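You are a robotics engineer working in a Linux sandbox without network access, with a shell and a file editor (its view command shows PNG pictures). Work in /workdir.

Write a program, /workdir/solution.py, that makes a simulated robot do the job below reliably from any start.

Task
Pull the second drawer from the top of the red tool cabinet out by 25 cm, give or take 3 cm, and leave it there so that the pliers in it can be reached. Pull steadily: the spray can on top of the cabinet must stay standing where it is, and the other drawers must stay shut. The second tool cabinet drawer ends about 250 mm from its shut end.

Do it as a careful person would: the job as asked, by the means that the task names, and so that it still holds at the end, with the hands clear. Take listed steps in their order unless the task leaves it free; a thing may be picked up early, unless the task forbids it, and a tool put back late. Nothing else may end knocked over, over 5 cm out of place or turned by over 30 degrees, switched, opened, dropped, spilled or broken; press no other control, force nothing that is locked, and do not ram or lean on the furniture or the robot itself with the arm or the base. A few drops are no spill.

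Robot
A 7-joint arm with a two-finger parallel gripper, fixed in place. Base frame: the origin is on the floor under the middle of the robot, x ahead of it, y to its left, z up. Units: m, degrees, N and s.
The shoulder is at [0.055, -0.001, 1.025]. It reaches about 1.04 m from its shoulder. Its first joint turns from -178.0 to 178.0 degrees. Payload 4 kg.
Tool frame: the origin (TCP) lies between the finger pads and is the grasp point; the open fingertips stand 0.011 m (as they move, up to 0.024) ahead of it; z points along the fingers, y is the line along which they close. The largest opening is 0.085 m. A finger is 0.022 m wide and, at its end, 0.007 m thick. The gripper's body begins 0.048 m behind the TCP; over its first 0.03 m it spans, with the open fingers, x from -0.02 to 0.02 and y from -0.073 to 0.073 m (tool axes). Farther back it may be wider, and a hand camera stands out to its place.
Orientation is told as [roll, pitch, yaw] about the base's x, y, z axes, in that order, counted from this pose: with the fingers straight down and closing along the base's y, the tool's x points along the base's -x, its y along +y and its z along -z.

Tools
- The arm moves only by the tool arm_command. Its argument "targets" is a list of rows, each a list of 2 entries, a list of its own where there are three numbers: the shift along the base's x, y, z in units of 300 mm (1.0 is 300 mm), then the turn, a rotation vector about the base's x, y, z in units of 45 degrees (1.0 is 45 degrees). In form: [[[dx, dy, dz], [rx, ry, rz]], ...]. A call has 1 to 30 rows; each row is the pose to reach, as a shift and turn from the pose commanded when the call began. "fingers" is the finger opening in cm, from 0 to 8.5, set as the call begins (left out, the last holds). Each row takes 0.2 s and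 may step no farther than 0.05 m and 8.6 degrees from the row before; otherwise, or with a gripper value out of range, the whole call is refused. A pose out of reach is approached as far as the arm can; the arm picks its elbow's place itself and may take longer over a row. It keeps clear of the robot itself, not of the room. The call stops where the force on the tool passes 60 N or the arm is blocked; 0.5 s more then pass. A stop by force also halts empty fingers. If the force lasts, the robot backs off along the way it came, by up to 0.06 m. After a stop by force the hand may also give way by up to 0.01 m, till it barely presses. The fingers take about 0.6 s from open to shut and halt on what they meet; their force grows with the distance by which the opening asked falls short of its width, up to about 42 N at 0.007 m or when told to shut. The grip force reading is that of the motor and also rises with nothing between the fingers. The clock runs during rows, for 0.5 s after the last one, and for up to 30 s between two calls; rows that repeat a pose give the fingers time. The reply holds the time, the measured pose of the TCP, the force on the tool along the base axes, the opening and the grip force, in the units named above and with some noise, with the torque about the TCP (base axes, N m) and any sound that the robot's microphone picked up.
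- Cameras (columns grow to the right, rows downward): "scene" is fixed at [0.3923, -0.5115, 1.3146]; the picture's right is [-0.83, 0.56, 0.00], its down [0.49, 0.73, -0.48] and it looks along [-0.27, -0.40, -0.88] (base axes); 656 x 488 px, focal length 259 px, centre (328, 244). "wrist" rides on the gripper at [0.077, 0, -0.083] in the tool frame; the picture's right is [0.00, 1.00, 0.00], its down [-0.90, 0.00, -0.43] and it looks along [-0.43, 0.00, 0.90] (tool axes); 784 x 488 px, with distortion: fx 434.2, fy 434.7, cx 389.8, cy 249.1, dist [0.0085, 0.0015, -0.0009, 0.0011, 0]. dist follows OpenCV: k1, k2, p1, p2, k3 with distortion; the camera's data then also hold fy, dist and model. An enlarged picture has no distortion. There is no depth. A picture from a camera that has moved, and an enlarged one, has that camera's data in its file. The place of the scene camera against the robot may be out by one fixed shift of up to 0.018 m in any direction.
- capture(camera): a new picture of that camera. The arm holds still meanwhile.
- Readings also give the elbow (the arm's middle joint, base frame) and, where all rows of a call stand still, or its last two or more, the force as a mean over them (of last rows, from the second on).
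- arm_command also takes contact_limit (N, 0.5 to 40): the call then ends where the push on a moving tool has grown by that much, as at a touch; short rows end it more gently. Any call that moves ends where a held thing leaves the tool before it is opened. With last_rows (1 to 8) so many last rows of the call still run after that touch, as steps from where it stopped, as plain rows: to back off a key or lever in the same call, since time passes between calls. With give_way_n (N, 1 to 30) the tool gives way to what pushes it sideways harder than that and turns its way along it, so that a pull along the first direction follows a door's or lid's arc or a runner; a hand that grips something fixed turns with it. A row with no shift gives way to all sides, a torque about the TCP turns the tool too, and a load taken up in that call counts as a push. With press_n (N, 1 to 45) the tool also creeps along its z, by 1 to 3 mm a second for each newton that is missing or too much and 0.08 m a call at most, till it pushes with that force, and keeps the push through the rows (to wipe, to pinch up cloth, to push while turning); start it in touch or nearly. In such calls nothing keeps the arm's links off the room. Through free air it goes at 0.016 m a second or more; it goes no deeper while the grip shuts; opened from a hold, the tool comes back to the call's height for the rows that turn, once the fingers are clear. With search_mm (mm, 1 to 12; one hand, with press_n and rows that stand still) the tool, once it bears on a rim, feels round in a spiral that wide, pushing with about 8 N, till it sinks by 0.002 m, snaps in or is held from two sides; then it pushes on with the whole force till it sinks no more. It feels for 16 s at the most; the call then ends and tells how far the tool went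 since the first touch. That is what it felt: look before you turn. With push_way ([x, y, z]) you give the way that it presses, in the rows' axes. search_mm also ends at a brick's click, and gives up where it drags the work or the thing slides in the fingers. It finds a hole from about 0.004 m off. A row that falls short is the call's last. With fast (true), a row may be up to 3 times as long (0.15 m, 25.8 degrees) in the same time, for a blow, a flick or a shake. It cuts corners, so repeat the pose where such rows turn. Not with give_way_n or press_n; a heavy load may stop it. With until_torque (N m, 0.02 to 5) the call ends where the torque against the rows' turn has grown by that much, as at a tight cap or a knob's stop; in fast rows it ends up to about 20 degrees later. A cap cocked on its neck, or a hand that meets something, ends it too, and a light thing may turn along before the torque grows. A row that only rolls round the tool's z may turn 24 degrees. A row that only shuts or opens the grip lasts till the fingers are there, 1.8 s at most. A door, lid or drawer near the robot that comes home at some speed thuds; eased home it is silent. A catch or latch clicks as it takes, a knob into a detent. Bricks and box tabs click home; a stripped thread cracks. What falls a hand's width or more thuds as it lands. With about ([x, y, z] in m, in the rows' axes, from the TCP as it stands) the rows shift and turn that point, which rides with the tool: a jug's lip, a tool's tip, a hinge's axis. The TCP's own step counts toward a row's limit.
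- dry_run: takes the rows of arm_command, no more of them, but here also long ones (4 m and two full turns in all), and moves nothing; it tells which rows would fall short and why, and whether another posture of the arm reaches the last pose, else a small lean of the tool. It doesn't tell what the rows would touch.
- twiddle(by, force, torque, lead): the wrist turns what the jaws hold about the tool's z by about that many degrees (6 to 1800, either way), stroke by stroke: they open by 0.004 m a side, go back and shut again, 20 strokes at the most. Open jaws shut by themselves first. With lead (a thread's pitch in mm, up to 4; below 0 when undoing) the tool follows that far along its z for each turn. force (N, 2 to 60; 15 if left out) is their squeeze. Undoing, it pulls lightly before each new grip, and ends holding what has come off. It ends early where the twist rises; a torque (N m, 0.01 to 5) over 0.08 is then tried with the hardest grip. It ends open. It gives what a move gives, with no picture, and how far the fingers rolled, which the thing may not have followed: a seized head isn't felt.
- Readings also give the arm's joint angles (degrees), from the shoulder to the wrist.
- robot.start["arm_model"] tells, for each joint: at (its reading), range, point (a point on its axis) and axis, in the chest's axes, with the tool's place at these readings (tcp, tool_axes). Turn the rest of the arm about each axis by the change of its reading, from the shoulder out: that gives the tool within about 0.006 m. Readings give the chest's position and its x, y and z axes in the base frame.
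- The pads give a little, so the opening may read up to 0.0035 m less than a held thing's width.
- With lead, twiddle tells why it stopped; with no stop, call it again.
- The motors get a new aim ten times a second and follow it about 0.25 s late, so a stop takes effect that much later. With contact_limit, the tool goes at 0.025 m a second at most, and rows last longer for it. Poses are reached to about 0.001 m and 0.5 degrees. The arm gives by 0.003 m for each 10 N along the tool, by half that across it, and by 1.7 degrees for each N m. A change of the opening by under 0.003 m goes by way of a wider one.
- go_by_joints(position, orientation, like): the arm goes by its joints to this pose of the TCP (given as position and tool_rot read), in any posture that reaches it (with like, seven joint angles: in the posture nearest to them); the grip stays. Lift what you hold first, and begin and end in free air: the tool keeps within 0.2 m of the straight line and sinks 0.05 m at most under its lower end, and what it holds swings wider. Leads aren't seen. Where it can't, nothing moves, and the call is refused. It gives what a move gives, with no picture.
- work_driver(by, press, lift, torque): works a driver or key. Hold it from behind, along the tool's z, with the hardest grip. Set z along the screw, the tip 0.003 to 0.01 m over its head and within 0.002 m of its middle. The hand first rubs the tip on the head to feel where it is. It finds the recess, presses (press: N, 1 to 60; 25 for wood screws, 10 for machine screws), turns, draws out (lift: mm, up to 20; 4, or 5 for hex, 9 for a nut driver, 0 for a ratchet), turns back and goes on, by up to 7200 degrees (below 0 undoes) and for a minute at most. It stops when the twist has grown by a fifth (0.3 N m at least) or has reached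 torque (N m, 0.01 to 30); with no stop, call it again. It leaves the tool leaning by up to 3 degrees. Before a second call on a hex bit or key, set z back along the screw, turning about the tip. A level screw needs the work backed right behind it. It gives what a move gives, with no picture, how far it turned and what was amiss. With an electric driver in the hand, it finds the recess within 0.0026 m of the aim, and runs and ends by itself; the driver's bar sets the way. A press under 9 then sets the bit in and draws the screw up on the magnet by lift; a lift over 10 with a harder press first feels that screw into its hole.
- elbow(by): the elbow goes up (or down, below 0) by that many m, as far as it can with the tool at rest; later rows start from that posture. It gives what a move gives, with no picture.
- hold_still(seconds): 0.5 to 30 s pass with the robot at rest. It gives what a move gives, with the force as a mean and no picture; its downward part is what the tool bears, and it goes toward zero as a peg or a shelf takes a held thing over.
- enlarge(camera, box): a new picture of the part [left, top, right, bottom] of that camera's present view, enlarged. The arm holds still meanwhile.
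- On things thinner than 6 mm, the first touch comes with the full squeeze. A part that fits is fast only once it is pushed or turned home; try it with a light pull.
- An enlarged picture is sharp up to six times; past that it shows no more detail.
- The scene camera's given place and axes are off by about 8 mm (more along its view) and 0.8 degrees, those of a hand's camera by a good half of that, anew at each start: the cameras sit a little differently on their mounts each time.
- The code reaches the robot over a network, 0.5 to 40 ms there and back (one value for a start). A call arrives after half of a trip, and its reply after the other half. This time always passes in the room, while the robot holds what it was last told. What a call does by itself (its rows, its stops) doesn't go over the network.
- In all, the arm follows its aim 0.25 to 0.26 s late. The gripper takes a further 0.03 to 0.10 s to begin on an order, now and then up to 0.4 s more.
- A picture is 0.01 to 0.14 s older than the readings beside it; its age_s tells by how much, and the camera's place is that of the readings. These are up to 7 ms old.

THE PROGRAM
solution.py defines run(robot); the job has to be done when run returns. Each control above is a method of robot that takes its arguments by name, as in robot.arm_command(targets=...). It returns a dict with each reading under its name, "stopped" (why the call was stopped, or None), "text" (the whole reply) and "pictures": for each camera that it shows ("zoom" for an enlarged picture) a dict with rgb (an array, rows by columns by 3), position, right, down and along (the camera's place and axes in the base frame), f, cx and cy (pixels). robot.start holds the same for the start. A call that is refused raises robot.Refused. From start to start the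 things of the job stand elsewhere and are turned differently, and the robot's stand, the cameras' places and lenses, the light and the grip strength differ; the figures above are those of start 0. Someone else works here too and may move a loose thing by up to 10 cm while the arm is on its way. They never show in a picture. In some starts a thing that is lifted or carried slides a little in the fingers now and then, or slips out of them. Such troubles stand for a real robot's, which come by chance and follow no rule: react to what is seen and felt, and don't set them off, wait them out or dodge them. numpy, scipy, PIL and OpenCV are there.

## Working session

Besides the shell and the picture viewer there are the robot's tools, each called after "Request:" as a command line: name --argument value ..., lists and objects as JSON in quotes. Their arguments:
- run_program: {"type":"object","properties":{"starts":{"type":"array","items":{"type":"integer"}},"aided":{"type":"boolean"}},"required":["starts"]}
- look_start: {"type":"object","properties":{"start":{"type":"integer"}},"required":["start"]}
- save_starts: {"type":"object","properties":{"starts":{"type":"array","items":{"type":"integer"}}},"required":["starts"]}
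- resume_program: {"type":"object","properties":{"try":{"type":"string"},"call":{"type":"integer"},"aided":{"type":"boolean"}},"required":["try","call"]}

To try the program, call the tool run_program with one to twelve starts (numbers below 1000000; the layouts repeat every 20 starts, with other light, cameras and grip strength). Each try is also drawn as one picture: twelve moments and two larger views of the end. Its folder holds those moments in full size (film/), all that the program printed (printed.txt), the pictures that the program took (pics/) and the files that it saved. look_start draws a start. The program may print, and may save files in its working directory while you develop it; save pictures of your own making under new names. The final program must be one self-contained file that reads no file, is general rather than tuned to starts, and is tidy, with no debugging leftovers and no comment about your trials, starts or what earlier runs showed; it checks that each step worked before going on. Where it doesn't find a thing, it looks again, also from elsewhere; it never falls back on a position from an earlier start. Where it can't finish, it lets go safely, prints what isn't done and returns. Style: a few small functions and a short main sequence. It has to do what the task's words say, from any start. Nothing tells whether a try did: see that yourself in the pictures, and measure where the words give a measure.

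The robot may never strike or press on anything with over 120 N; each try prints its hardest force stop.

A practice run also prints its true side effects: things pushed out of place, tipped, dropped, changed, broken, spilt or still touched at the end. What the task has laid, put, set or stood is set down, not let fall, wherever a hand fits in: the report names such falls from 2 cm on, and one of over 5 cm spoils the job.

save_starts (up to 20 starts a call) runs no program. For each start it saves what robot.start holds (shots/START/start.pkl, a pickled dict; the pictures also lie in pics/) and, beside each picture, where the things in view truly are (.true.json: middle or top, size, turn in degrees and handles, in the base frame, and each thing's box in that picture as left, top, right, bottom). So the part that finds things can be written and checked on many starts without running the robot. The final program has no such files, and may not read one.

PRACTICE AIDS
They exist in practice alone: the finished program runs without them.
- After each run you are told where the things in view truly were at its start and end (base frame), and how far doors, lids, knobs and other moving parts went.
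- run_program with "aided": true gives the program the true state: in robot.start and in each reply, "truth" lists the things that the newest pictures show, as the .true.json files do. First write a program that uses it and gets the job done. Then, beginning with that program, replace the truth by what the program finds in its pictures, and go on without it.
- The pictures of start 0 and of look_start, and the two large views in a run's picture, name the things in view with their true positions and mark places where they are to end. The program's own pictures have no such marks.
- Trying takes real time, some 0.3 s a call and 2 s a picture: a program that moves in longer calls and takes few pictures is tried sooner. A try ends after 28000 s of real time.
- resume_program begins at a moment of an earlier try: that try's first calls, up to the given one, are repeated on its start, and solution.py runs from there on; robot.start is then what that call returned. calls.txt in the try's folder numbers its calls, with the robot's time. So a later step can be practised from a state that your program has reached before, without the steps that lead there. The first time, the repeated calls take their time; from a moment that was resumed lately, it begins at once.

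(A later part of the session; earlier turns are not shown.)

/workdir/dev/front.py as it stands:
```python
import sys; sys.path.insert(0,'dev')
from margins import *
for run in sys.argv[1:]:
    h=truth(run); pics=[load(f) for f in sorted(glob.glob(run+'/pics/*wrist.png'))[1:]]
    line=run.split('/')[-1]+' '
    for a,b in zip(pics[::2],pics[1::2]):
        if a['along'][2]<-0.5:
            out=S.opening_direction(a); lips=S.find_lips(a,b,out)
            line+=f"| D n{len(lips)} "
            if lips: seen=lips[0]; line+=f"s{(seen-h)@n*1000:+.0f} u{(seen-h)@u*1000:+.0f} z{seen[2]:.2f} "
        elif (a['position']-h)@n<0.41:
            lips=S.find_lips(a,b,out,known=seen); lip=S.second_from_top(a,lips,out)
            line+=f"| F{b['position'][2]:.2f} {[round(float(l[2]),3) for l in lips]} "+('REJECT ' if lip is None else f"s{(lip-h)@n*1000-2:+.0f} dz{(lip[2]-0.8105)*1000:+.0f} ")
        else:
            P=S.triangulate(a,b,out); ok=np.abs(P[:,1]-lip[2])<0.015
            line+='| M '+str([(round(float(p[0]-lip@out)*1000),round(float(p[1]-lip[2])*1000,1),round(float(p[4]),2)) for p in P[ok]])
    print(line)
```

Request:
run_program --starts '[200000,200101,200202,200303,200404,200505,200606,200707,200808,200909,201010,201111]'

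```text
start 200000: the program ran to its end; ended at 59 s after 35 calls; force stops 0; side effects: none; picture: runs/023_start200000/film.png
truly, at the start (base frame, m): second tool cabinet drawer middle [0.333, -0.828, 0.779], slid to 0.0 (shut 0.0, open 0.375)
truly, at the end (base frame, m): second tool cabinet drawer middle [0.159, -0.654, 0.779], slid to 0.2463 (shut 0.0, open 0.375); pliers middle [0.206, -0.741, 0.766], turned -102.0 degrees
truly, parts that move: second tool cabinet drawer slides from 0 (shut) to 375 (open) mm: 0 at the start, 0 to 246.3 on the way, 246.3 at the end; top tool cabinet drawer slides from 0 (shut) to 375 (open) mm: 0 at the start, 0 to 0 on the way, 0 at the end; third tool cabinet drawer slides from 0 (shut) to 375 (open) mm: 0 at the start, 0 to 0 on the way, 0 at the end; fourth tool cabinet drawer slides from 0 (shut) to 375 (open) mm: 0 at the start, 0 to 0 on the way, 0 at the end; fifth tool cabinet drawer slides from 0 (shut) to 375 (open) mm: 0 at the start, 0 to 0 on the way, 0 at the end
Done: the second drawer stands 248 mm out.

start 200101: the program ran to its end; ended at 61 s after 35 calls; force stops 0; side effects: none; picture: runs/023_start200101/film.png
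truly, at the start (base frame, m): second tool cabinet drawer middle [0.474, -0.828, 0.779], slid to 0.0 (shut 0.0, open 0.375)
truly, at the end (base frame, m): second tool cabinet drawer middle [0.299, -0.653, 0.779], slid to 0.2476 (shut 0.0, open 0.375); spray can middle [0.392, -0.984, 1.049], turned -63.0 degrees; pliers middle [0.347, -0.74, 0.766], turned -102.0 degrees
truly, parts that move: second tool cabinet drawer slides from 0 (shut) to 375 (open) mm: 0 at the start, 0 to 247.6 on the way, 247.6 at the end; top tool cabinet drawer slides from 0 (shut) to 375 (open) mm: 0 at the start, 0 to 0 on the way, 0 at the end; third tool cabinet drawer slides from 0 (shut) to 375 (open) mm: 0 at the start, 0 to 0 on the way, 0 at the end; fourth tool cabinet drawer slides from 0 (shut) to 375 (open) mm: 0 at the start, 0 to 0 on the way, 0 at the end; fifth tool cabinet drawer slides from 0 (shut) to 375 (open) mm: 0 at the start, 0 to 0 on the way, 0 at the end
Done: the second drawer stands 249 mm out.

start 200202: the program ran to its end; ended at 61 s after 35 calls; force stops 0; side effects: none; picture: runs/023_start200202/film.png
truly, at the start (base frame, m): second tool cabinet drawer middle [0.368, -0.793, 0.779], slid to 0.0 (shut 0.0, open 0.375); spray can middle [0.145, -0.958, 1.049], turned -78.0 degrees
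truly, at the end (base frame, m): second tool cabinet drawer middle [0.194, -0.618, 0.779], slid to 0.2467 (shut 0.0, open 0.375); spray can middle [0.145, -0.958, 1.049], turned -78.0 degrees; pliers middle [0.241, -0.706, 0.766], turned -102.0 degrees
truly, parts that move: second tool cabinet drawer slides from 0 (shut) to 375 (open) mm: 0 at the start, 0 to 246.7 on the way, 246.7 at the end; top tool cabinet drawer slides from 0 (shut) to 375 (open) mm: 0 at the start, 0 to 0 on the way, 0 at the end; third tool cabinet drawer slides from 0 (shut) to 375 (open) mm: 0 at the start, 0 to 0 on the way, 0 at the end; fourth tool cabinet drawer slides from 0 (shut) to 375 (open) mm: 0 at the start, 0 to 0 on the way, 0 at the end; fifth tool cabinet drawer slides from 0 (shut) to 375 (open) mm: 0 at the start, 0 to 0 on the way, 0 at the end
Done: the second drawer stands 248 mm out.

start 200303: the program ran to its end; ended at 55 s after 29 calls; force stops 0; side effects: none; picture: runs/023_start200303/film.png
truly, at the start (base frame, m): second tool cabinet drawer middle [0.404, -0.828, 0.779], slid to 0.0 (shut 0.0, open 0.375); spray can middle [0.228, -1.037, 1.049], turned -173.0 degrees
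truly, at the end (base frame, m): second tool cabinet drawer middle [0.228, -0.653, 0.779], slid to 0.2482 (shut 0.0, open 0.375); spray can middle [0.228, -1.037, 1.049], turned -173.0 degrees; pliers middle [0.275, -0.74, 0.766], turned -102.0 degrees
truly, parts that move: second tool cabinet drawer slides from 0 (shut) to 375 (open) mm: 0 at the start, 0 to 248.2 on the way, 248.2 at the end; top tool cabinet drawer slides from 0 (shut) to 375 (open) mm: 0 at the start, 0 to 0 on the way, 0 at the end; third tool cabinet drawer slides from 0 (shut) to 375 (open) mm: 0 at the start, 0 to 0 on the way, 0 at the end; fourth tool cabinet drawer slides from 0 (shut) to 375 (open) mm: 0 at the start, 0 to 0 on the way, 0 at the end; fifth tool cabinet drawer slides from 0 (shut) to 375 (open) mm: 0 at the start, 0 to 0 on the way, 0 at the end
Done: the second drawer stands 244 mm out.

start 200404: the program ran to its end; ended at 61 s after 35 calls; force stops 0; side effects: none; picture: runs/023_start200404/film.png
truly, at the start (base frame, m): second tool cabinet drawer middle [0.369, -0.864, 0.779], slid to 0.0 (shut 0.0, open 0.375)
truly, at the end (base frame, m): second tool cabinet drawer middle [0.194, -0.689, 0.779], slid to 0.2466 (shut 0.0, open 0.375); pliers middle [0.241, -0.776, 0.766], turned -102.0 degrees
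truly, parts that move: second tool cabinet drawer slides from 0 (shut) to 375 (open) mm: 0 at the start, 0 to 246.6 on the way, 246.6 at the end; top tool cabinet drawer slides from 0 (shut) to 375 (open) mm: 0 at the start, 0 to 0 on the way, 0 at the end; third tool cabinet drawer slides from 0 (shut) to 375 (open) mm: 0 at the start, 0 to 0 on the way, 0 at the end; fourth tool cabinet drawer slides from 0 (shut) to 375 (open) mm: 0 at the start, 0 to 0 on the way, 0 at the end; fifth tool cabinet drawer slides from 0 (shut) to 375 (open) mm: 0 at the start, 0 to 0 on the way, 0 at the end
Done: the second drawer stands 250 mm out.

start 200505: the program ran to its end; ended at 66 s after 41 calls; force stops 0; side effects: none; picture: runs/023_start200505/film.png
truly, at the start (base frame, m): second tool cabinet drawer middle [0.368, -0.864, 0.779], slid to 0.0 (shut 0.0, open 0.375); spray can middle [0.216, -1.044, 1.049], turned 153.0 degrees
truly, at the end (base frame, m): second tool cabinet drawer middle [0.194, -0.689, 0.779], slid to 0.2469 (shut 0.0, open 0.375); spray can middle [0.216, -1.044, 1.049], turned 153.0 degrees; pliers middle [0.241, -0.776, 0.766], turned -102.0 degrees
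truly, parts that move: second tool cabinet drawer slides from 0 (shut) to 375 (open) mm: 0 at the start, 0 to 246.9 on the way, 246.9 at the end; top tool cabinet drawer slides from 0 (shut) to 375 (open) mm: 0 at the start, 0 to 0 on the way, 0 at the end; third tool cabinet drawer slides from 0 (shut) to 375 (open) mm: 0 at the start, 0 to 0 on the way, 0 at the end; fourth tool cabinet drawer slides from 0 (shut) to 375 (open) mm: 0 at the start, 0 to 0 on the way, 0 at the end; fifth tool cabinet drawer slides from 0 (shut) to 375 (open) mm: 0 at the start, 0 to 0 on the way, 0 at the end
Done: the second drawer stands 249 mm out.

start 200606: the program ran to its end; ended at 60 s after 35 calls; force stops 0; side effects: none; picture: runs/023_start200606/film.png
truly, at the start (base frame, m): second tool cabinet drawer middle [0.439, -0.793, 0.779], slid to 0.0 (shut 0.0, open 0.375); spray can middle [0.286, -0.965, 1.049], turned 141.0 degrees
truly, at the end (base frame, m): second tool cabinet drawer middle [0.265, -0.619, 0.779], slid to 0.2465 (shut 0.0, open 0.375); spray can middle [0.286, -0.965, 1.049], turned 141.0 degrees; pliers middle [0.312, -0.706, 0.766], turned -102.0 degrees
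truly, parts that move: second tool cabinet drawer slides from 0 (shut) to 375 (open) mm: 0 at the start, 0 to 246.5 on the way, 246.5 at the end; top tool cabinet drawer slides from 0 (shut) to 375 (open) mm: 0 at the start, 0 to 0 on the way, 0 at the end; third tool cabinet drawer slides from 0 (shut) to 375 (open) mm: 0 at the start, 0 to 0 on the way, 0 at the end; fourth tool cabinet drawer slides from 0 (shut) to 375 (open) mm: 0 at the start, 0 to 0 on the way, 0 at the end; fifth tool cabinet drawer slides from 0 (shut) to 375 (open) mm: 0 at the start, 0 to 0 on the way, 0 at the end
Done: the second drawer stands 248 mm out.

start 200707: the program ran to its end; ended at 61 s after 35 calls; force stops 0; side effects: none; picture: runs/023_start200707/film.png
truly, at the start (base frame, m): second tool cabinet drawer middle [0.404, -0.828, 0.779], slid to 0.0 (shut 0.0, open 0.375)
truly, at the end (base frame, m): second tool cabinet drawer middle [0.23, -0.654, 0.779], slid to 0.2464 (shut 0.0, open 0.375); spray can middle [0.337, -0.988, 1.049], turned 89.0 degrees; pliers middle [0.277, -0.741, 0.766], turned -102.0 degrees
truly, parts that move: second tool cabinet drawer slides from 0 (shut) to 375 (open) mm: 0 at the start, 0 to 246.4 on the way, 246.4 at the end; top tool cabinet drawer slides from 0 (shut) to 375 (open) mm: 0 at the start, 0 to 0 on the way, 0 at the end; third tool cabinet drawer slides from 0 (shut) to 375 (open) mm: 0 at the start, 0 to 0 on the way, 0 at the end; fourth tool cabinet drawer slides from 0 (shut) to 375 (open) mm: 0 at the start, 0 to 0 on the way, 0 at the end; fifth tool cabinet drawer slides from 0 (shut) to 375 (open) mm: 0 at the start, 0 to 0 on the way, 0 at the end
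Done: the second drawer stands 248 mm out.

start 200808: the program ran to its end; ended at 61 s after 35 calls; force stops 0; side effects: none; picture: runs/023_start200808/film.png
truly, at the start (base frame, m): second tool cabinet drawer middle [0.369, -0.864, 0.779], slid to 0.0 (shut 0.0, open 0.375); spray can middle [0.128, -0.986, 1.049], turned -31.0 degrees
truly, at the end (base frame, m): second tool cabinet drawer middle [0.195, -0.69, 0.779], slid to 0.246 (shut 0.0, open 0.375); spray can middle [0.128, -0.986, 1.049], turned -31.0 degrees; pliers middle [0.242, -0.777, 0.766], turned -102.0 degrees
truly, parts that move: second tool cabinet drawer slides from 0 (shut) to 375 (open) mm: 0 at the start, 0 to 246 on the way, 246 at the end; top tool cabinet drawer slides from 0 (shut) to 375 (open) mm: 0 at the start, 0 to 0 on the way, 0 at the end; third tool cabinet drawer slides from 0 (shut) to 375 (open) mm: 0 at the start, 0 to 0 on the way, 0 at the end; fourth tool cabinet drawer slides from 0 (shut) to 375 (open) mm: 0 at the start, 0 to 0 on the way, 0 at the end; fifth tool cabinet drawer slides from 0 (shut) to 375 (open) mm: 0 at the start, 0 to 0 on the way, 0 at the end
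Done: the second drawer stands 245 mm out.

start 200909: the program ran to its end; ended at 61 s after 35 calls; force stops 0; side effects: none; picture: runs/023_start200909/film.png
truly, at the start (base frame, m): second tool cabinet drawer middle [0.368, -0.864, 0.779], slid to 0.0 (shut 0.0, open 0.375); spray can middle [0.234, -0.957, 1.049], turned -176.0 degrees
truly, at the end (base frame, m): second tool cabinet drawer middle [0.193, -0.688, 0.779], slid to 0.2482 (shut 0.0, open 0.375); spray can middle [0.234, -0.957, 1.049], turned -176.0 degrees; pliers middle [0.24, -0.775, 0.766], turned -102.0 degrees
truly, parts that move: second tool cabinet drawer slides from 0 (shut) to 375 (open) mm: 0 at the start, 0 to 248.2 on the way, 248.2 at the end; top tool cabinet drawer slides from 0 (shut) to 375 (open) mm: 0 at the start, 0 to 0 on the way, 0 at the end; third tool cabinet drawer slides from 0 (shut) to 375 (open) mm: 0 at the start, 0 to 0 on the way, 0 at the end; fourth tool cabinet drawer slides from 0 (shut) to 375 (open) mm: 0 at the start, 0 to 0 on the way, 0 at the end; fifth tool cabinet drawer slides from 0 (shut) to 375 (open) mm: 0 at the start, 0 to 0 on the way, 0 at the end
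Done: the second drawer stands 249 mm out.

start 201010: the program ran to its end; ended at 62 s after 35 calls; force stops 0; side effects: none; picture: runs/023_start201010/film.png
truly, at the start (base frame, m): second tool cabinet drawer middle [0.404, -0.899, 0.779], slid to 0.0 (shut 0.0, open 0.375); spray can middle [0.275, -0.995, 1.049], turned -67.0 degrees
truly, at the end (base frame, m): second tool cabinet drawer middle [0.229, -0.724, 0.779], slid to 0.2468 (shut 0.0, open 0.375); spray can middle [0.275, -0.995, 1.049], turned -67.0 degrees; pliers middle [0.276, -0.812, 0.766], turned -102.0 degrees
truly, parts that move: second tool cabinet drawer slides from 0 (shut) to 375 (open) mm: 0 at the start, 0 to 246.8 on the way, 246.8 at the end; top tool cabinet drawer slides from 0 (shut) to 375 (open) mm: 0 at the start, 0 to 0 on the way, 0 at the end; third tool cabinet drawer slides from 0 (shut) to 375 (open) mm: 0 at the start, 0 to 0 on the way, 0 at the end; fourth tool cabinet drawer slides from 0 (shut) to 375 (open) mm: 0 at the start, 0 to 0 on the way, 0 at the end; fifth tool cabinet drawer slides from 0 (shut) to 375 (open) mm: 0 at the start, 0 to 0 on the way, 0 at the end
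Done: the second drawer stands 245 mm out.

start 201111: the program ran to its end; ended at 62 s after 35 calls; force stops 0; side effects: none; picture: runs/023_start201111/film.png
truly, at the start (base frame, m): second tool cabinet drawer middle [0.333, -0.828, 0.779], slid to 0.0 (shut 0.0, open 0.375); spray can middle [0.216, -0.959, 1.049], turned 111.0 degrees
truly, at the end (base frame, m): second tool cabinet drawer middle [0.158, -0.653, 0.779], slid to 0.2482 (shut 0.0, open 0.375); spray can middle [0.216, -0.959, 1.049], turned 111.0 degrees; pliers middle [0.205, -0.74, 0.766], turned -102.0 degrees
truly, parts that move: second tool cabinet drawer slides from 0 (shut) to 375 (open) mm: 0 at the start, 0 to 248.2 on the way, 248.2 at the end; top tool cabinet drawer slides from 0 (shut) to 375 (open) mm: 0 at the start, 0 to 0 on the way, 0 at the end; third tool cabinet drawer slides from 0 (shut) to 375 (open) mm: 0 at the start, 0 to 0 on the way, 0 at the end; fourth tool cabinet drawer slides from 0 (shut) to 375 (open) mm: 0 at the start, 0 to 0 on the way, 0 at the end; fifth tool cabinet drawer slides from 0 (shut) to 375 (open) mm: 0 at the start, 0 to 0 on the way, 0 at the end
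Done: the second drawer stands 246 mm out.
```

Request:
run_program --starts '[301212,301313,301414,301515,301616,301717,301818,301919,432008,543213,654318,765404]'

```text
start 301212: the program ran to its end; ended at 55 s after 29 calls; force stops 0; side effects: none; picture: runs/024_start301212/film.png
truly, at the start (base frame, m): second tool cabinet drawer middle [0.368, -0.793, 0.779], slid to 0.0 (shut 0.0, open 0.375); spray can middle [0.15, -0.968, 1.049], turned -154.0 degrees
truly, at the end (base frame, m): second tool cabinet drawer middle [0.193, -0.617, 0.779], slid to 0.2485 (shut 0.0, open 0.375); spray can middle [0.15, -0.968, 1.049], turned -154.0 degrees; pliers middle [0.24, -0.704, 0.766], turned -102.0 degrees
truly, parts that move: second tool cabinet drawer slides from 0 (shut) to 375 (open) mm: 0 at the start, 0 to 248.5 on the way, 248.5 at the end; top tool cabinet drawer slides from 0 (shut) to 375 (open) mm: 0 at the start, 0 to 0 on the way, 0 at the end; third tool cabinet drawer slides from 0 (shut) to 375 (open) mm: 0 at the start, 0 to 0 on the way, 0 at the end; fourth tool cabinet drawer slides from 0 (shut) to 375 (open) mm: 0 at the start, 0 to 0 on the way, 0 at the end; fifth tool cabinet drawer slides from 0 (shut) to 375 (open) mm: 0 at the start, 0 to 0 on the way, 0 at the end
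Done: the second drawer stands 248 mm out.

start 301313: the program ran to its end; ended at 59 s after 35 calls; force stops 0; side effects: none; picture: runs/024_start301313/film.png
truly, at the start (base frame, m): second tool cabinet drawer middle [0.369, -0.864, 0.779], slid to 0.0 (shut 0.0, open 0.375); spray can middle [0.233, -1.024, 1.049], turned -96.0 degrees
truly, at the end (base frame, m): second tool cabinet drawer middle [0.195, -0.69, 0.779], slid to 0.246 (shut 0.0, open 0.375); spray can middle [0.233, -1.024, 1.049], turned -96.0 degrees; pliers middle [0.242, -0.777, 0.766], turned -102.0 degrees
truly, parts that move: second tool cabinet drawer slides from 0 (shut) to 375 (open) mm: 0 at the start, 0 to 246 on the way, 246 at the end; top tool cabinet drawer slides from 0 (shut) to 375 (open) mm: 0 at the start, 0 to 0 on the way, 0 at the end; third tool cabinet drawer slides from 0 (shut) to 375 (open) mm: 0 at the start, 0 to 0 on the way, 0 at the end; fourth tool cabinet drawer slides from 0 (shut) to 375 (open) mm: 0 at the start, 0 to 0 on the way, 0 at the end; fifth tool cabinet drawer slides from 0 (shut) to 375 (open) mm: 0 at the start, 0 to 0 on the way, 0 at the end
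Done: the second drawer stands 249 mm out.

start 301414: the program ran to its end; ended at 55 s after 29 calls; force stops 0; side effects: none; picture: runs/024_start301414/film.png
truly, at the start (base frame, m): second tool cabinet drawer middle [0.404, -0.828, 0.779], slid to 0.0 (shut 0.0, open 0.375); spray can middle [0.147, -0.957, 1.049], turned 66.0 degrees
truly, at the end (base frame, m): second tool cabinet drawer middle [0.228, -0.653, 0.779], slid to 0.2479 (shut 0.0, open 0.375); spray can middle [0.147, -0.957, 1.049], turned 66.0 degrees; pliers middle [0.276, -0.74, 0.766], turned -102.0 degrees
truly, parts that move: second tool cabinet drawer slides from 0 (shut) to 375 (open) mm: 0 at the start, 0 to 247.9 on the way, 247.9 at the end; top tool cabinet drawer slides from 0 (shut) to 375 (open) mm: 0 at the start, 0 to 0 on the way, 0 at the end; third tool cabinet drawer slides from 0 (shut) to 375 (open) mm: 0 at the start, 0 to 0 on the way, 0 at the end; fourth tool cabinet drawer slides from 0 (shut) to 375 (open) mm: 0 at the start, 0 to 0 on the way, 0 at the end; fifth tool cabinet drawer slides from 0 (shut) to 375 (open) mm: 0 at the start, 0 to 0 on the way, 0 at the end
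Done: the second drawer stands 246 mm out.

start 301515: the program ran to its end; ended at 54 s after 29 calls; force stops 0; side effects: none; picture: runs/024_start301515/film.png
truly, at the start (base frame, m): second tool cabinet drawer middle [0.404, -0.758, 0.779], slid to 0.0 (shut 0.0, open 0.375); spray can middle [0.205, -0.982, 1.049], turned -17.0 degrees
truly, at the end (base frame, m): second tool cabinet drawer middle [0.229, -0.583, 0.779], slid to 0.2475 (shut 0.0, open 0.375); spray can middle [0.205, -0.982, 1.049], turned -17.0 degrees; pliers middle [0.276, -0.67, 0.766], turned -102.0 degrees
truly, parts that move: second tool cabinet drawer slides from 0 (shut) to 375 (open) mm: 0 at the start, 0 to 247.5 on the way, 247.5 at the end; top tool cabinet drawer slides from 0 (shut) to 375 (open) mm: 0 at the start, 0 to 0 on the way, 0 at the end; third tool cabinet drawer slides from 0 (shut) to 375 (open) mm: 0 at the start, 0 to 0 on the way, 0 at the end; fourth tool cabinet drawer slides from 0 (shut) to 375 (open) mm: 0 at the start, 0 to 0 on the way, 0 at the end; fifth tool cabinet drawer slides from 0 (shut) to 375 (open) mm: 0 at the start, 0 to 0 on the way, 0 at the end
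Done: the second drawer stands 251 mm out.

start 301616: the program ran to its end; ended at 61 s after 35 calls; force stops 0; side effects: none; picture: runs/024_start301616/film.png
truly, at the start (base frame, m): second tool cabinet drawer middle [0.439, -0.793, 0.779], slid to 0.0 (shut 0.0, open 0.375); spray can middle [0.262, -0.933, 1.049], turned -7.0 degrees
truly, at the end (base frame, m): second tool cabinet drawer middle [0.265, -0.618, 0.779], slid to 0.247 (shut 0.0, open 0.375); spray can middle [0.262, -0.933, 1.049], turned -7.0 degrees; pliers middle [0.312, -0.705, 0.766], turned -102.0 degrees
truly, parts that move: second tool cabinet drawer slides from 0 (shut) to 375 (open) mm: 0 at the start, 0 to 247 on the way, 247 at the end; top tool cabinet drawer slides from 0 (shut) to 375 (open) mm: 0 at the start, 0 to 0 on the way, 0 at the end; third tool cabinet drawer slides from 0 (shut) to 375 (open) mm: 0 at the start, 0 to 0 on the way, 0 at the end; fourth tool cabinet drawer slides from 0 (shut) to 375 (open) mm: 0 at the start, 0 to 0 on the way, 0 at the end; fifth tool cabinet drawer slides from 0 (shut) to 375 (open) mm: 0 at the start, 0 to 0 on the way, 0 at the end
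Done: the second drawer stands 246 mm out.

start 301717: the program ran to its end; ended at 61 s after 35 calls; force stops 0; side effects: none; picture: runs/024_start301717/film.png
truly, at the start (base frame, m): second tool cabinet drawer middle [0.404, -0.828, 0.779], slid to 0.0 (shut 0.0, open 0.375); spray can middle [0.192, -0.975, 1.049], turned 169.0 degrees
truly, at the end (base frame, m): second tool cabinet drawer middle [0.23, -0.654, 0.779], slid to 0.2458 (shut 0.0, open 0.375); spray can middle [0.192, -0.975, 1.049], turned 169.0 degrees; pliers middle [0.277, -0.742, 0.766], turned -102.0 degrees
truly, parts that move: second tool cabinet drawer slides from 0 (shut) to 375 (open) mm: 0 at the start, 0 to 245.8 on the way, 245.8 at the end; top tool cabinet drawer slides from 0 (shut) to 375 (open) mm: 0 at the start, 0 to 0 on the way, 0 at the end; third tool cabinet drawer slides from 0 (shut) to 375 (open) mm: 0 at the start, 0 to 0 on the way, 0 at the end; fourth tool cabinet drawer slides from 0 (shut) to 375 (open) mm: 0 at the start, 0 to 0 on the way, 0 at the end; fifth tool cabinet drawer slides from 0 (shut) to 375 (open) mm: 0 at the start, 0 to 0 on the way, 0 at the end
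Done: the second drawer stands 249 mm out.

start 301818: the program ran to its end; ended at 66 s after 41 calls; force stops 0; side effects: none; picture: runs/024_start301818/film.png
truly, at the start (base frame, m): second tool cabinet drawer middle [0.404, -0.828, 0.779], slid to 0.0 (shut 0.0, open 0.375); spray can middle [0.3, -0.951, 1.049], turned -165.0 degrees
truly, at the end (base frame, m): second tool cabinet drawer middle [0.229, -0.653, 0.779], slid to 0.2473 (shut 0.0, open 0.375); spray can middle [0.3, -0.951, 1.049], turned -165.0 degrees; pliers middle [0.276, -0.741, 0.766], turned -102.0 degrees
truly, parts that move: second tool cabinet drawer slides from 0 (shut) to 375 (open) mm: 0 at the start, 0 to 247.3 on the way, 247.3 at the end; top tool cabinet drawer slides from 0 (shut) to 375 (open) mm: 0 at the start, 0 to 0 on the way, 0 at the end; third tool cabinet drawer slides from 0 (shut) to 375 (open) mm: 0 at the start, 0 to 0 on the way, 0 at the end; fourth tool cabinet drawer slides from 0 (shut) to 375 (open) mm: 0 at the start, 0 to 0 on the way, 0 at the end; fifth tool cabinet drawer slides from 0 (shut) to 375 (open) mm: 0 at the start, 0 to 0 on the way, 0 at the end
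Done: the second drawer stands 250 mm out.

start 301919: the program ran to its end; ended at 61 s after 35 calls; force stops 0; side effects: none; picture: runs/024_start301919/film.png
truly, at the start (base frame, m): second tool cabinet drawer middle [0.333, -0.828, 0.779], slid to 0.0 (shut 0.0, open 0.375); spray can middle [0.108, -0.927, 1.049], turned -176.0 degrees
truly, at the end (base frame, m): second tool cabinet drawer middle [0.158, -0.654, 0.779], slid to 0.247 (shut 0.0, open 0.375); spray can middle [0.108, -0.927, 1.049], turned -176.0 degrees; pliers middle [0.206, -0.741, 0.766], turned -102.0 degrees
truly, parts that move: second tool cabinet drawer slides from 0 (shut) to 375 (open) mm: 0 at the start, 0 to 247 on the way, 247 at the end; top tool cabinet drawer slides from 0 (shut) to 375 (open) mm: 0 at the start, 0 to 0 on the way, 0 at the end; third tool cabinet drawer slides from 0 (shut) to 375 (open) mm: 0 at the start, 0 to 0 on the way, 0 at the end; fourth tool cabinet drawer slides from 0 (shut) to 375 (open) mm: 0 at the start, 0 to 0 on the way, 0 at the end; fifth tool cabinet drawer slides from 0 (shut) to 375 (open) mm: 0 at the start, 0 to 0 on the way, 0 at the end
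Done: the second drawer stands 246 mm out.

start 432008: the program ran to its end; ended at 54 s after 29 calls; force stops 0; side effects: none; picture: runs/024_start432008/film.png
truly, at the start (base frame, m): second tool cabinet drawer middle [0.368, -0.864, 0.779], slid to 0.0 (shut 0.0, open 0.375); spray can middle [0.128, -0.986, 1.049], turned -31.0 degrees
truly, at the end (base frame, m): second tool cabinet drawer middle [0.193, -0.688, 0.779], slid to 0.2482 (shut 0.0, open 0.375); spray can middle [0.128, -0.986, 1.049], turned -31.0 degrees; pliers middle [0.24, -0.775, 0.766], turned -102.0 degrees
truly, parts that move: second tool cabinet drawer slides from 0 (shut) to 375 (open) mm: 0 at the start, 0 to 248.2 on the way, 248.2 at the end; top tool cabinet drawer slides from 0 (shut) to 375 (open) mm: 0 at the start, 0 to 0 on the way, 0 at the end; third tool cabinet drawer slides from 0 (shut) to 375 (open) mm: 0 at the start, 0 to 0 on the way, 0 at the end; fourth tool cabinet drawer slides from 0 (shut) to 375 (open) mm: 0 at the start, 0 to 0 on the way, 0 at the end; fifth tool cabinet drawer slides from 0 (shut) to 375 (open) mm: 0 at the start, 0 to 0 on the way, 0 at the end
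Done: the second drawer stands 245 mm out.

start 543213: the program ran to its end; ended at 61 s after 35 calls; force stops 0; side effects: none; picture: runs/024_start543213/film.png
truly, at the start (base frame, m): second tool cabinet drawer middle [0.368, -0.864, 0.779], slid to 0.0 (shut 0.0, open 0.375); spray can middle [0.233, -1.024, 1.049], turned -96.0 degrees
truly, at the end (base frame, m): second tool cabinet drawer middle [0.194, -0.689, 0.779], slid to 0.2471 (shut 0.0, open 0.375); spray can middle [0.233, -1.024, 1.049], turned -96.0 degrees; pliers middle [0.241, -0.776, 0.766], turned -102.0 degrees
truly, parts that move: second tool cabinet drawer slides from 0 (shut) to 375 (open) mm: 0 at the start, 0 to 247.1 on the way, 247.1 at the end; top tool cabinet drawer slides from 0 (shut) to 375 (open) mm: 0 at the start, 0 to 0 on the way, 0 at the end; third tool cabinet drawer slides from 0 (shut) to 375 (open) mm: 0 at the start, 0 to 0 on the way, 0 at the end; fourth tool cabinet drawer slides from 0 (shut) to 375 (open) mm: 0 at the start, 0 to 0 on the way, 0 at the end; fifth tool cabinet drawer slides from 0 (shut) to 375 (open) mm: 0 at the start, 0 to 0 on the way, 0 at the end
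Done: the second drawer stands 246 mm out.

start 654318: the program ran to its end; ended at 57 s after 29 calls; force stops 0; side effects: none; picture: runs/024_start654318/film.png
truly, at the start (base frame, m): second tool cabinet drawer middle [0.404, -0.828, 0.779], slid to 0.0 (shut 0.0, open 0.375); spray can middle [0.3, -0.951, 1.049], turned -165.0 degrees
truly, at the end (base frame, m): second tool cabinet drawer middle [0.229, -0.653, 0.779], slid to 0.2475 (shut 0.0, open 0.375); spray can middle [0.3, -0.951, 1.049], turned -165.0 degrees; pliers middle [0.276, -0.741, 0.766], turned -102.0 degrees
truly, parts that move: second tool cabinet drawer slides from 0 (shut) to 375 (open) mm: 0 at the start, 0 to 247.5 on the way, 247.5 at the end; third tool cabinet drawer slides from 0 (shut) to 375 (open) mm: 0 at the start, 0 to 0 on the way, 0 at the end; top tool cabinet drawer slides from 0 (shut) to 375 (open) mm: 0 at the start, 0 to 0 on the way, 0 at the end; fourth tool cabinet drawer slides from 0 (shut) to 375 (open) mm: 0 at the start, 0 to 0 on the way, 0 at the end; fifth tool cabinet drawer slides from 0 (shut) to 375 (open) mm: 0 at the start, 0 to 0 on the way, 0 at the end
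Done: the second drawer stands 249 mm out.

start 765404: the program ran to its end; ended at 57 s after 29 calls; force stops 0; side effects: none; picture: runs/024_start765404/film.png
truly, at the start (base frame, m): second tool cabinet drawer middle [0.368, -0.864, 0.779], slid to 0.0 (shut 0.0, open 0.375)
truly, at the end (base frame, m): second tool cabinet drawer middle [0.193, -0.689, 0.779], slid to 0.2475 (shut 0.0, open 0.375); pliers middle [0.241, -0.776, 0.766], turned -102.0 degrees
truly, parts that move: second tool cabinet drawer slides from 0 (shut) to 375 (open) mm: 0 at the start, 0 to 247.5 on the way, 247.5 at the end; top tool cabinet drawer slides from 0 (shut) to 375 (open) mm: 0 at the start, 0 to 0 on the way, 0 at the end; third tool cabinet drawer slides from 0 (shut) to 375 (open) mm: 0 at the start, 0 to 0 on the way, 0 at the end; fourth tool cabinet drawer slides from 0 (shut) to 375 (open) mm: 0 at the start, 0 to 0 on the way, 0 at the end; fifth tool cabinet drawer slides from 0 (shut) to 375 (open) mm: 0 at the start, 0 to 0 on the way, 0 at the end
Done: the second drawer stands 245 mm out.
```

```bash
cd /workdir && python dev/front.py runs/023_*
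```

```text
023_start200000 | D n5 s+2 u-0 z0.82 | D n5 s+3 u-2 z0.82 | F0.80 [0.965, 0.905, 0.811, 0.717, 0.625, 0.528] s-0 dz+1 | M [(248, -0.7, 0.86)]
023_start200101 | D n4 s+2 u+4 z0.71 | D n5 s+6 u+5 z0.81 | F0.78 [0.905, 0.811, 0.717, 0.625, 0.527] s-6 dz+1 | M [(249, -1.0, 0.82)]
023_start200202 | D n4 s-1 u+5 z0.73 | D n5 s+0 u+5 z0.82 | F0.80 [0.908, 0.815, 0.721, 0.626, 0.532] s-1 dz+4 | M [(248, -1.3, 0.93)]
023_start200303 | D n4 s+6 u+1 z0.82 | F0.80 [0.904, 0.811, 0.718, 0.625, 0.535] s+2 dz+0 | M [(244, -1.1, 0.81)]
023_start200404 | D n5 s+4 u-40 z0.80 | D n6 s+3 u+5 z0.80 | F0.79 [0.907, 0.814, 0.72, 0.625, 0.53] s-11 dz+3 | M [(250, -1.0, 0.87)]
023_start200505 | D n4 s+1 u-111 z0.81 | D n6 s+1 u+7 z0.90 | D n5 s+2 u+4 z0.90 | F0.88 [0.906, 0.813, 0.718, 0.623, 0.528] s-7 dz+2 | M [(249, -0.0, 0.91)]
023_start200606 | D n5 s-2 u-60 z0.80 | D n6 s-1 u+3 z0.89 | F0.87 [0.903, 0.81, 0.717, 0.62, 0.522] s-12 dz-1 | M [(248, -0.4, 0.86)]
023_start200707 | D n7 s-3 u-2 z0.90 | D n5 s-2 u-0 z0.81 | F0.79 [0.909, 0.815, 0.721, 0.628, 0.536] s-5 dz+5 | M [(248, 0.4, 0.98)]
023_start200808 | D n5 s+3 u+4 z0.81 | D n4 s-1 u+4 z0.81 | F0.79 [0.908, 0.814, 0.721, 0.628, 0.537] s-2 dz+4 | M [(245, -0.2, 0.92)]
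023_start200909 | D n4 s+2 u+3 z0.71 | D n5 s+4 u+1 z0.81 | F0.79 [0.903, 0.809, 0.716, 0.624, 0.531] s+2 dz-1 | M [(249, 1.0, 0.84)]
023_start201010 | D n4 s-0 u+3 z0.72 | D n5 s-0 u-2 z0.81 | F0.79 [0.907, 0.814, 0.721, 0.627, 0.538] s-1 dz+4 | M [(245, -0.4, 0.93)]
023_start201111 | D n5 s+7 u-43 z0.91 | D n5 s+7 u-8 z0.81 | F0.79 [0.898, 0.805, 0.711, 0.619, 0.528] s+2 dz-6 | M [(246, -0.4, 0.83)]
```

View /workdir/runs/023_start200505/film.png

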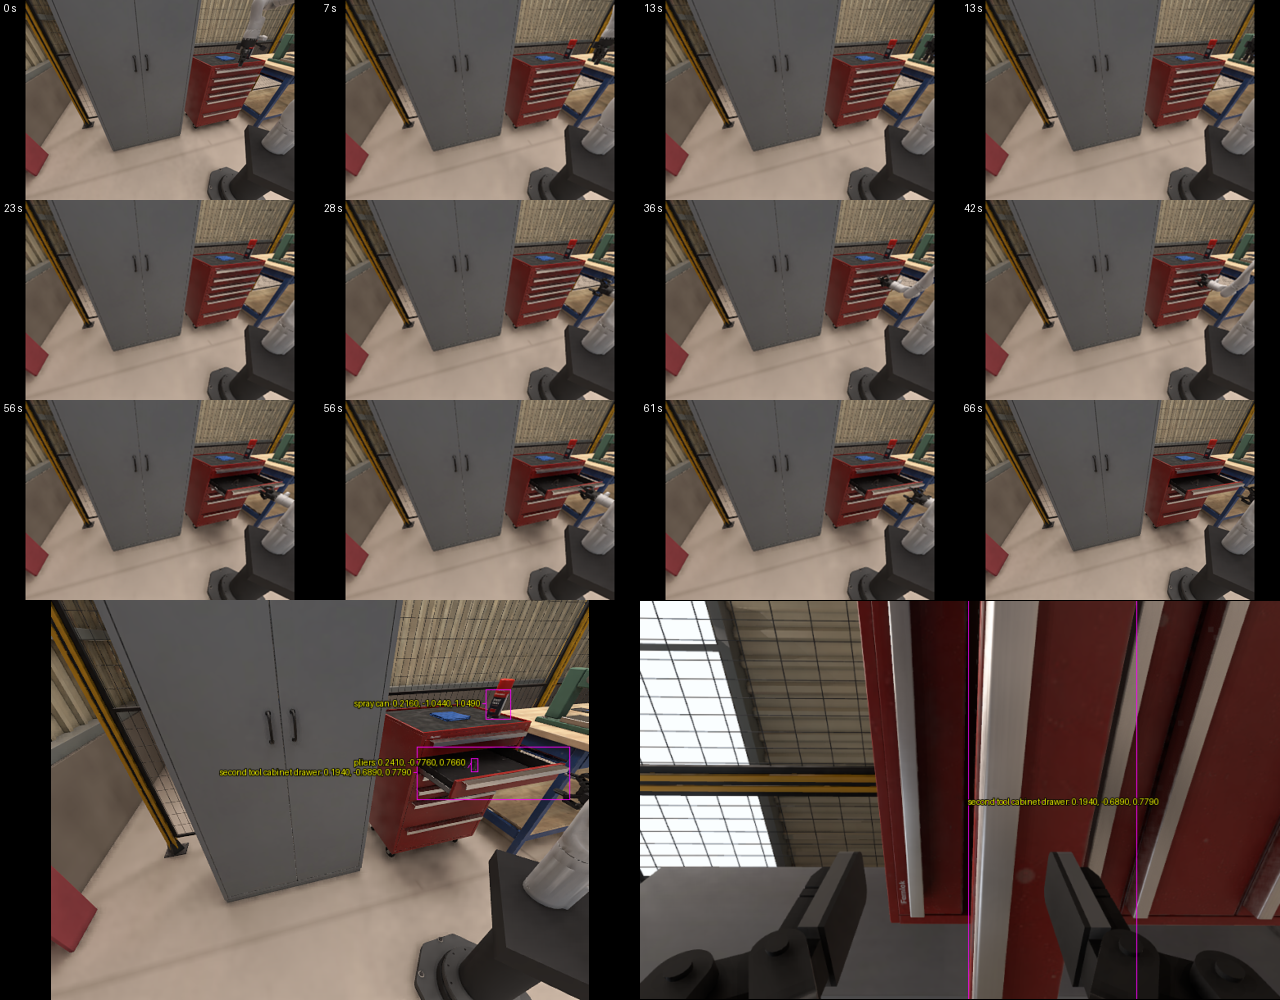

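```bash
cd /workdir && python dev/front.py runs/024_*; cat runs/024_start765404/calls.txt | cut -c1-200
```

```text
024_start301212 | D n5 s+3 u-1 z0.82 | F0.80 [0.904, 0.811, 0.717, 0.624, 0.538] s+6 dz+0 | M [(248, 0.2, 0.84)]
024_start301313 | D n5 s-5 u+8 z0.80 | D n5 s-5 u+4 z0.80 | F0.78 [0.908, 0.814, 0.721, 0.626, 0.53] s-20 dz+4 | M [(249, -1.1, 0.97)]
024_start301414 | D n5 s-1 u-10 z0.82 | F0.80 [0.903, 0.81, 0.717, 0.625, 0.54] s+5 dz-0 | M [(246, 0.9, 0.94)]
024_start301515 | D n5 s-1 u+13 z0.81 | F0.79 [0.911, 0.818, 0.724, 0.629, 0.531] s-4 dz+7 | M [(251, -0.8, 0.97)]
024_start301616 | D n7 s+1 u-19 z0.89 | D n5 s+3 u-3 z0.80 | F0.78 [0.903, 0.81, 0.716, 0.624, 0.531] s-7 dz-1 | M [(246, 0.7, 0.84)]
024_start301717 | D n4 s-1 u+10 z0.71 | D n5 s+2 u+6 z0.80 | F0.78 [0.908, 0.815, 0.721, 0.626, 0.531] s-12 dz+4 | M [(249, -0.1, 0.9)]
024_start301818 | D n4 s+5 u-77 z0.72 | D n6 s+2 u+14 z0.90 | D n6 s+3 u+11 z0.91 | F0.89 [0.908, 0.815, 0.72, 0.626, 0.534] s+1 dz+4 | M [(250, -0.3, 0.91)]
024_start301919 | D n4 s-0 u+2 z0.71 | D n5 s-1 u-2 z0.81 | F0.79 [0.907, 0.814, 0.72, 0.627, 0.535] s-4 dz+3 | M [(246, -0.2, 0.95)]
024_start432008 | D n5 s+1 u-11 z0.80 | F0.78 [0.898, 0.805, 0.712, 0.618, 0.532] s-7 dz-5 | M [(245, 0.2, 0.82)]
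024_start543213 | D n5 s-4 u-1 z0.81 | D n5 s-0 u-6 z0.81 | F0.79 [0.905, 0.811, 0.717, 0.624, 0.533] s-3 dz+0 | M [(246, -1.1, 0.89)]
024_start654318 | D n3 s+1 u-32 z0.72 | F0.70 [0.908, 0.814, 0.721, 0.628, 0.534] s+5 dz+4 | M [(249, 0.6, 0.91)]
024_start765404 | D n5 s+2 u+3 z0.82 | F0.80 [0.904, 0.811, 0.718, 0.626, 0.538] s+13 dz+1 | M [(245, 0.6, 0.87)]
1 1.2 s arm_command
2 2.2 s hold_still
3 2.2 s capture
4 3.6 s arm_command
5 4.7 s hold_still
6 4.7 s capture
7 12.0 s go_by_joints
8 13.1 s arm_command
9 15.2 s arm_command
10 16.3 s hold_still
11 16.3 s capture
12 17.4 s arm_command
13 18.4 s hold_still
14 18.4 s capture
15 21.5 s arm_command
16 26.7 s arm_command
17 28.6 s arm_command
18 29.8 s arm_command
19 33.7 s arm_command
20 36.2 s arm_command
21 47.4 s arm_command
22 50.3 s arm_command
23 52.0 s arm_command
24 53.7 s arm_command
25 54.7 s hold_still
26 54.8 s capture
27 55.9 s arm_command
28 56.9 s hold_still
29 56.9 s capture
```

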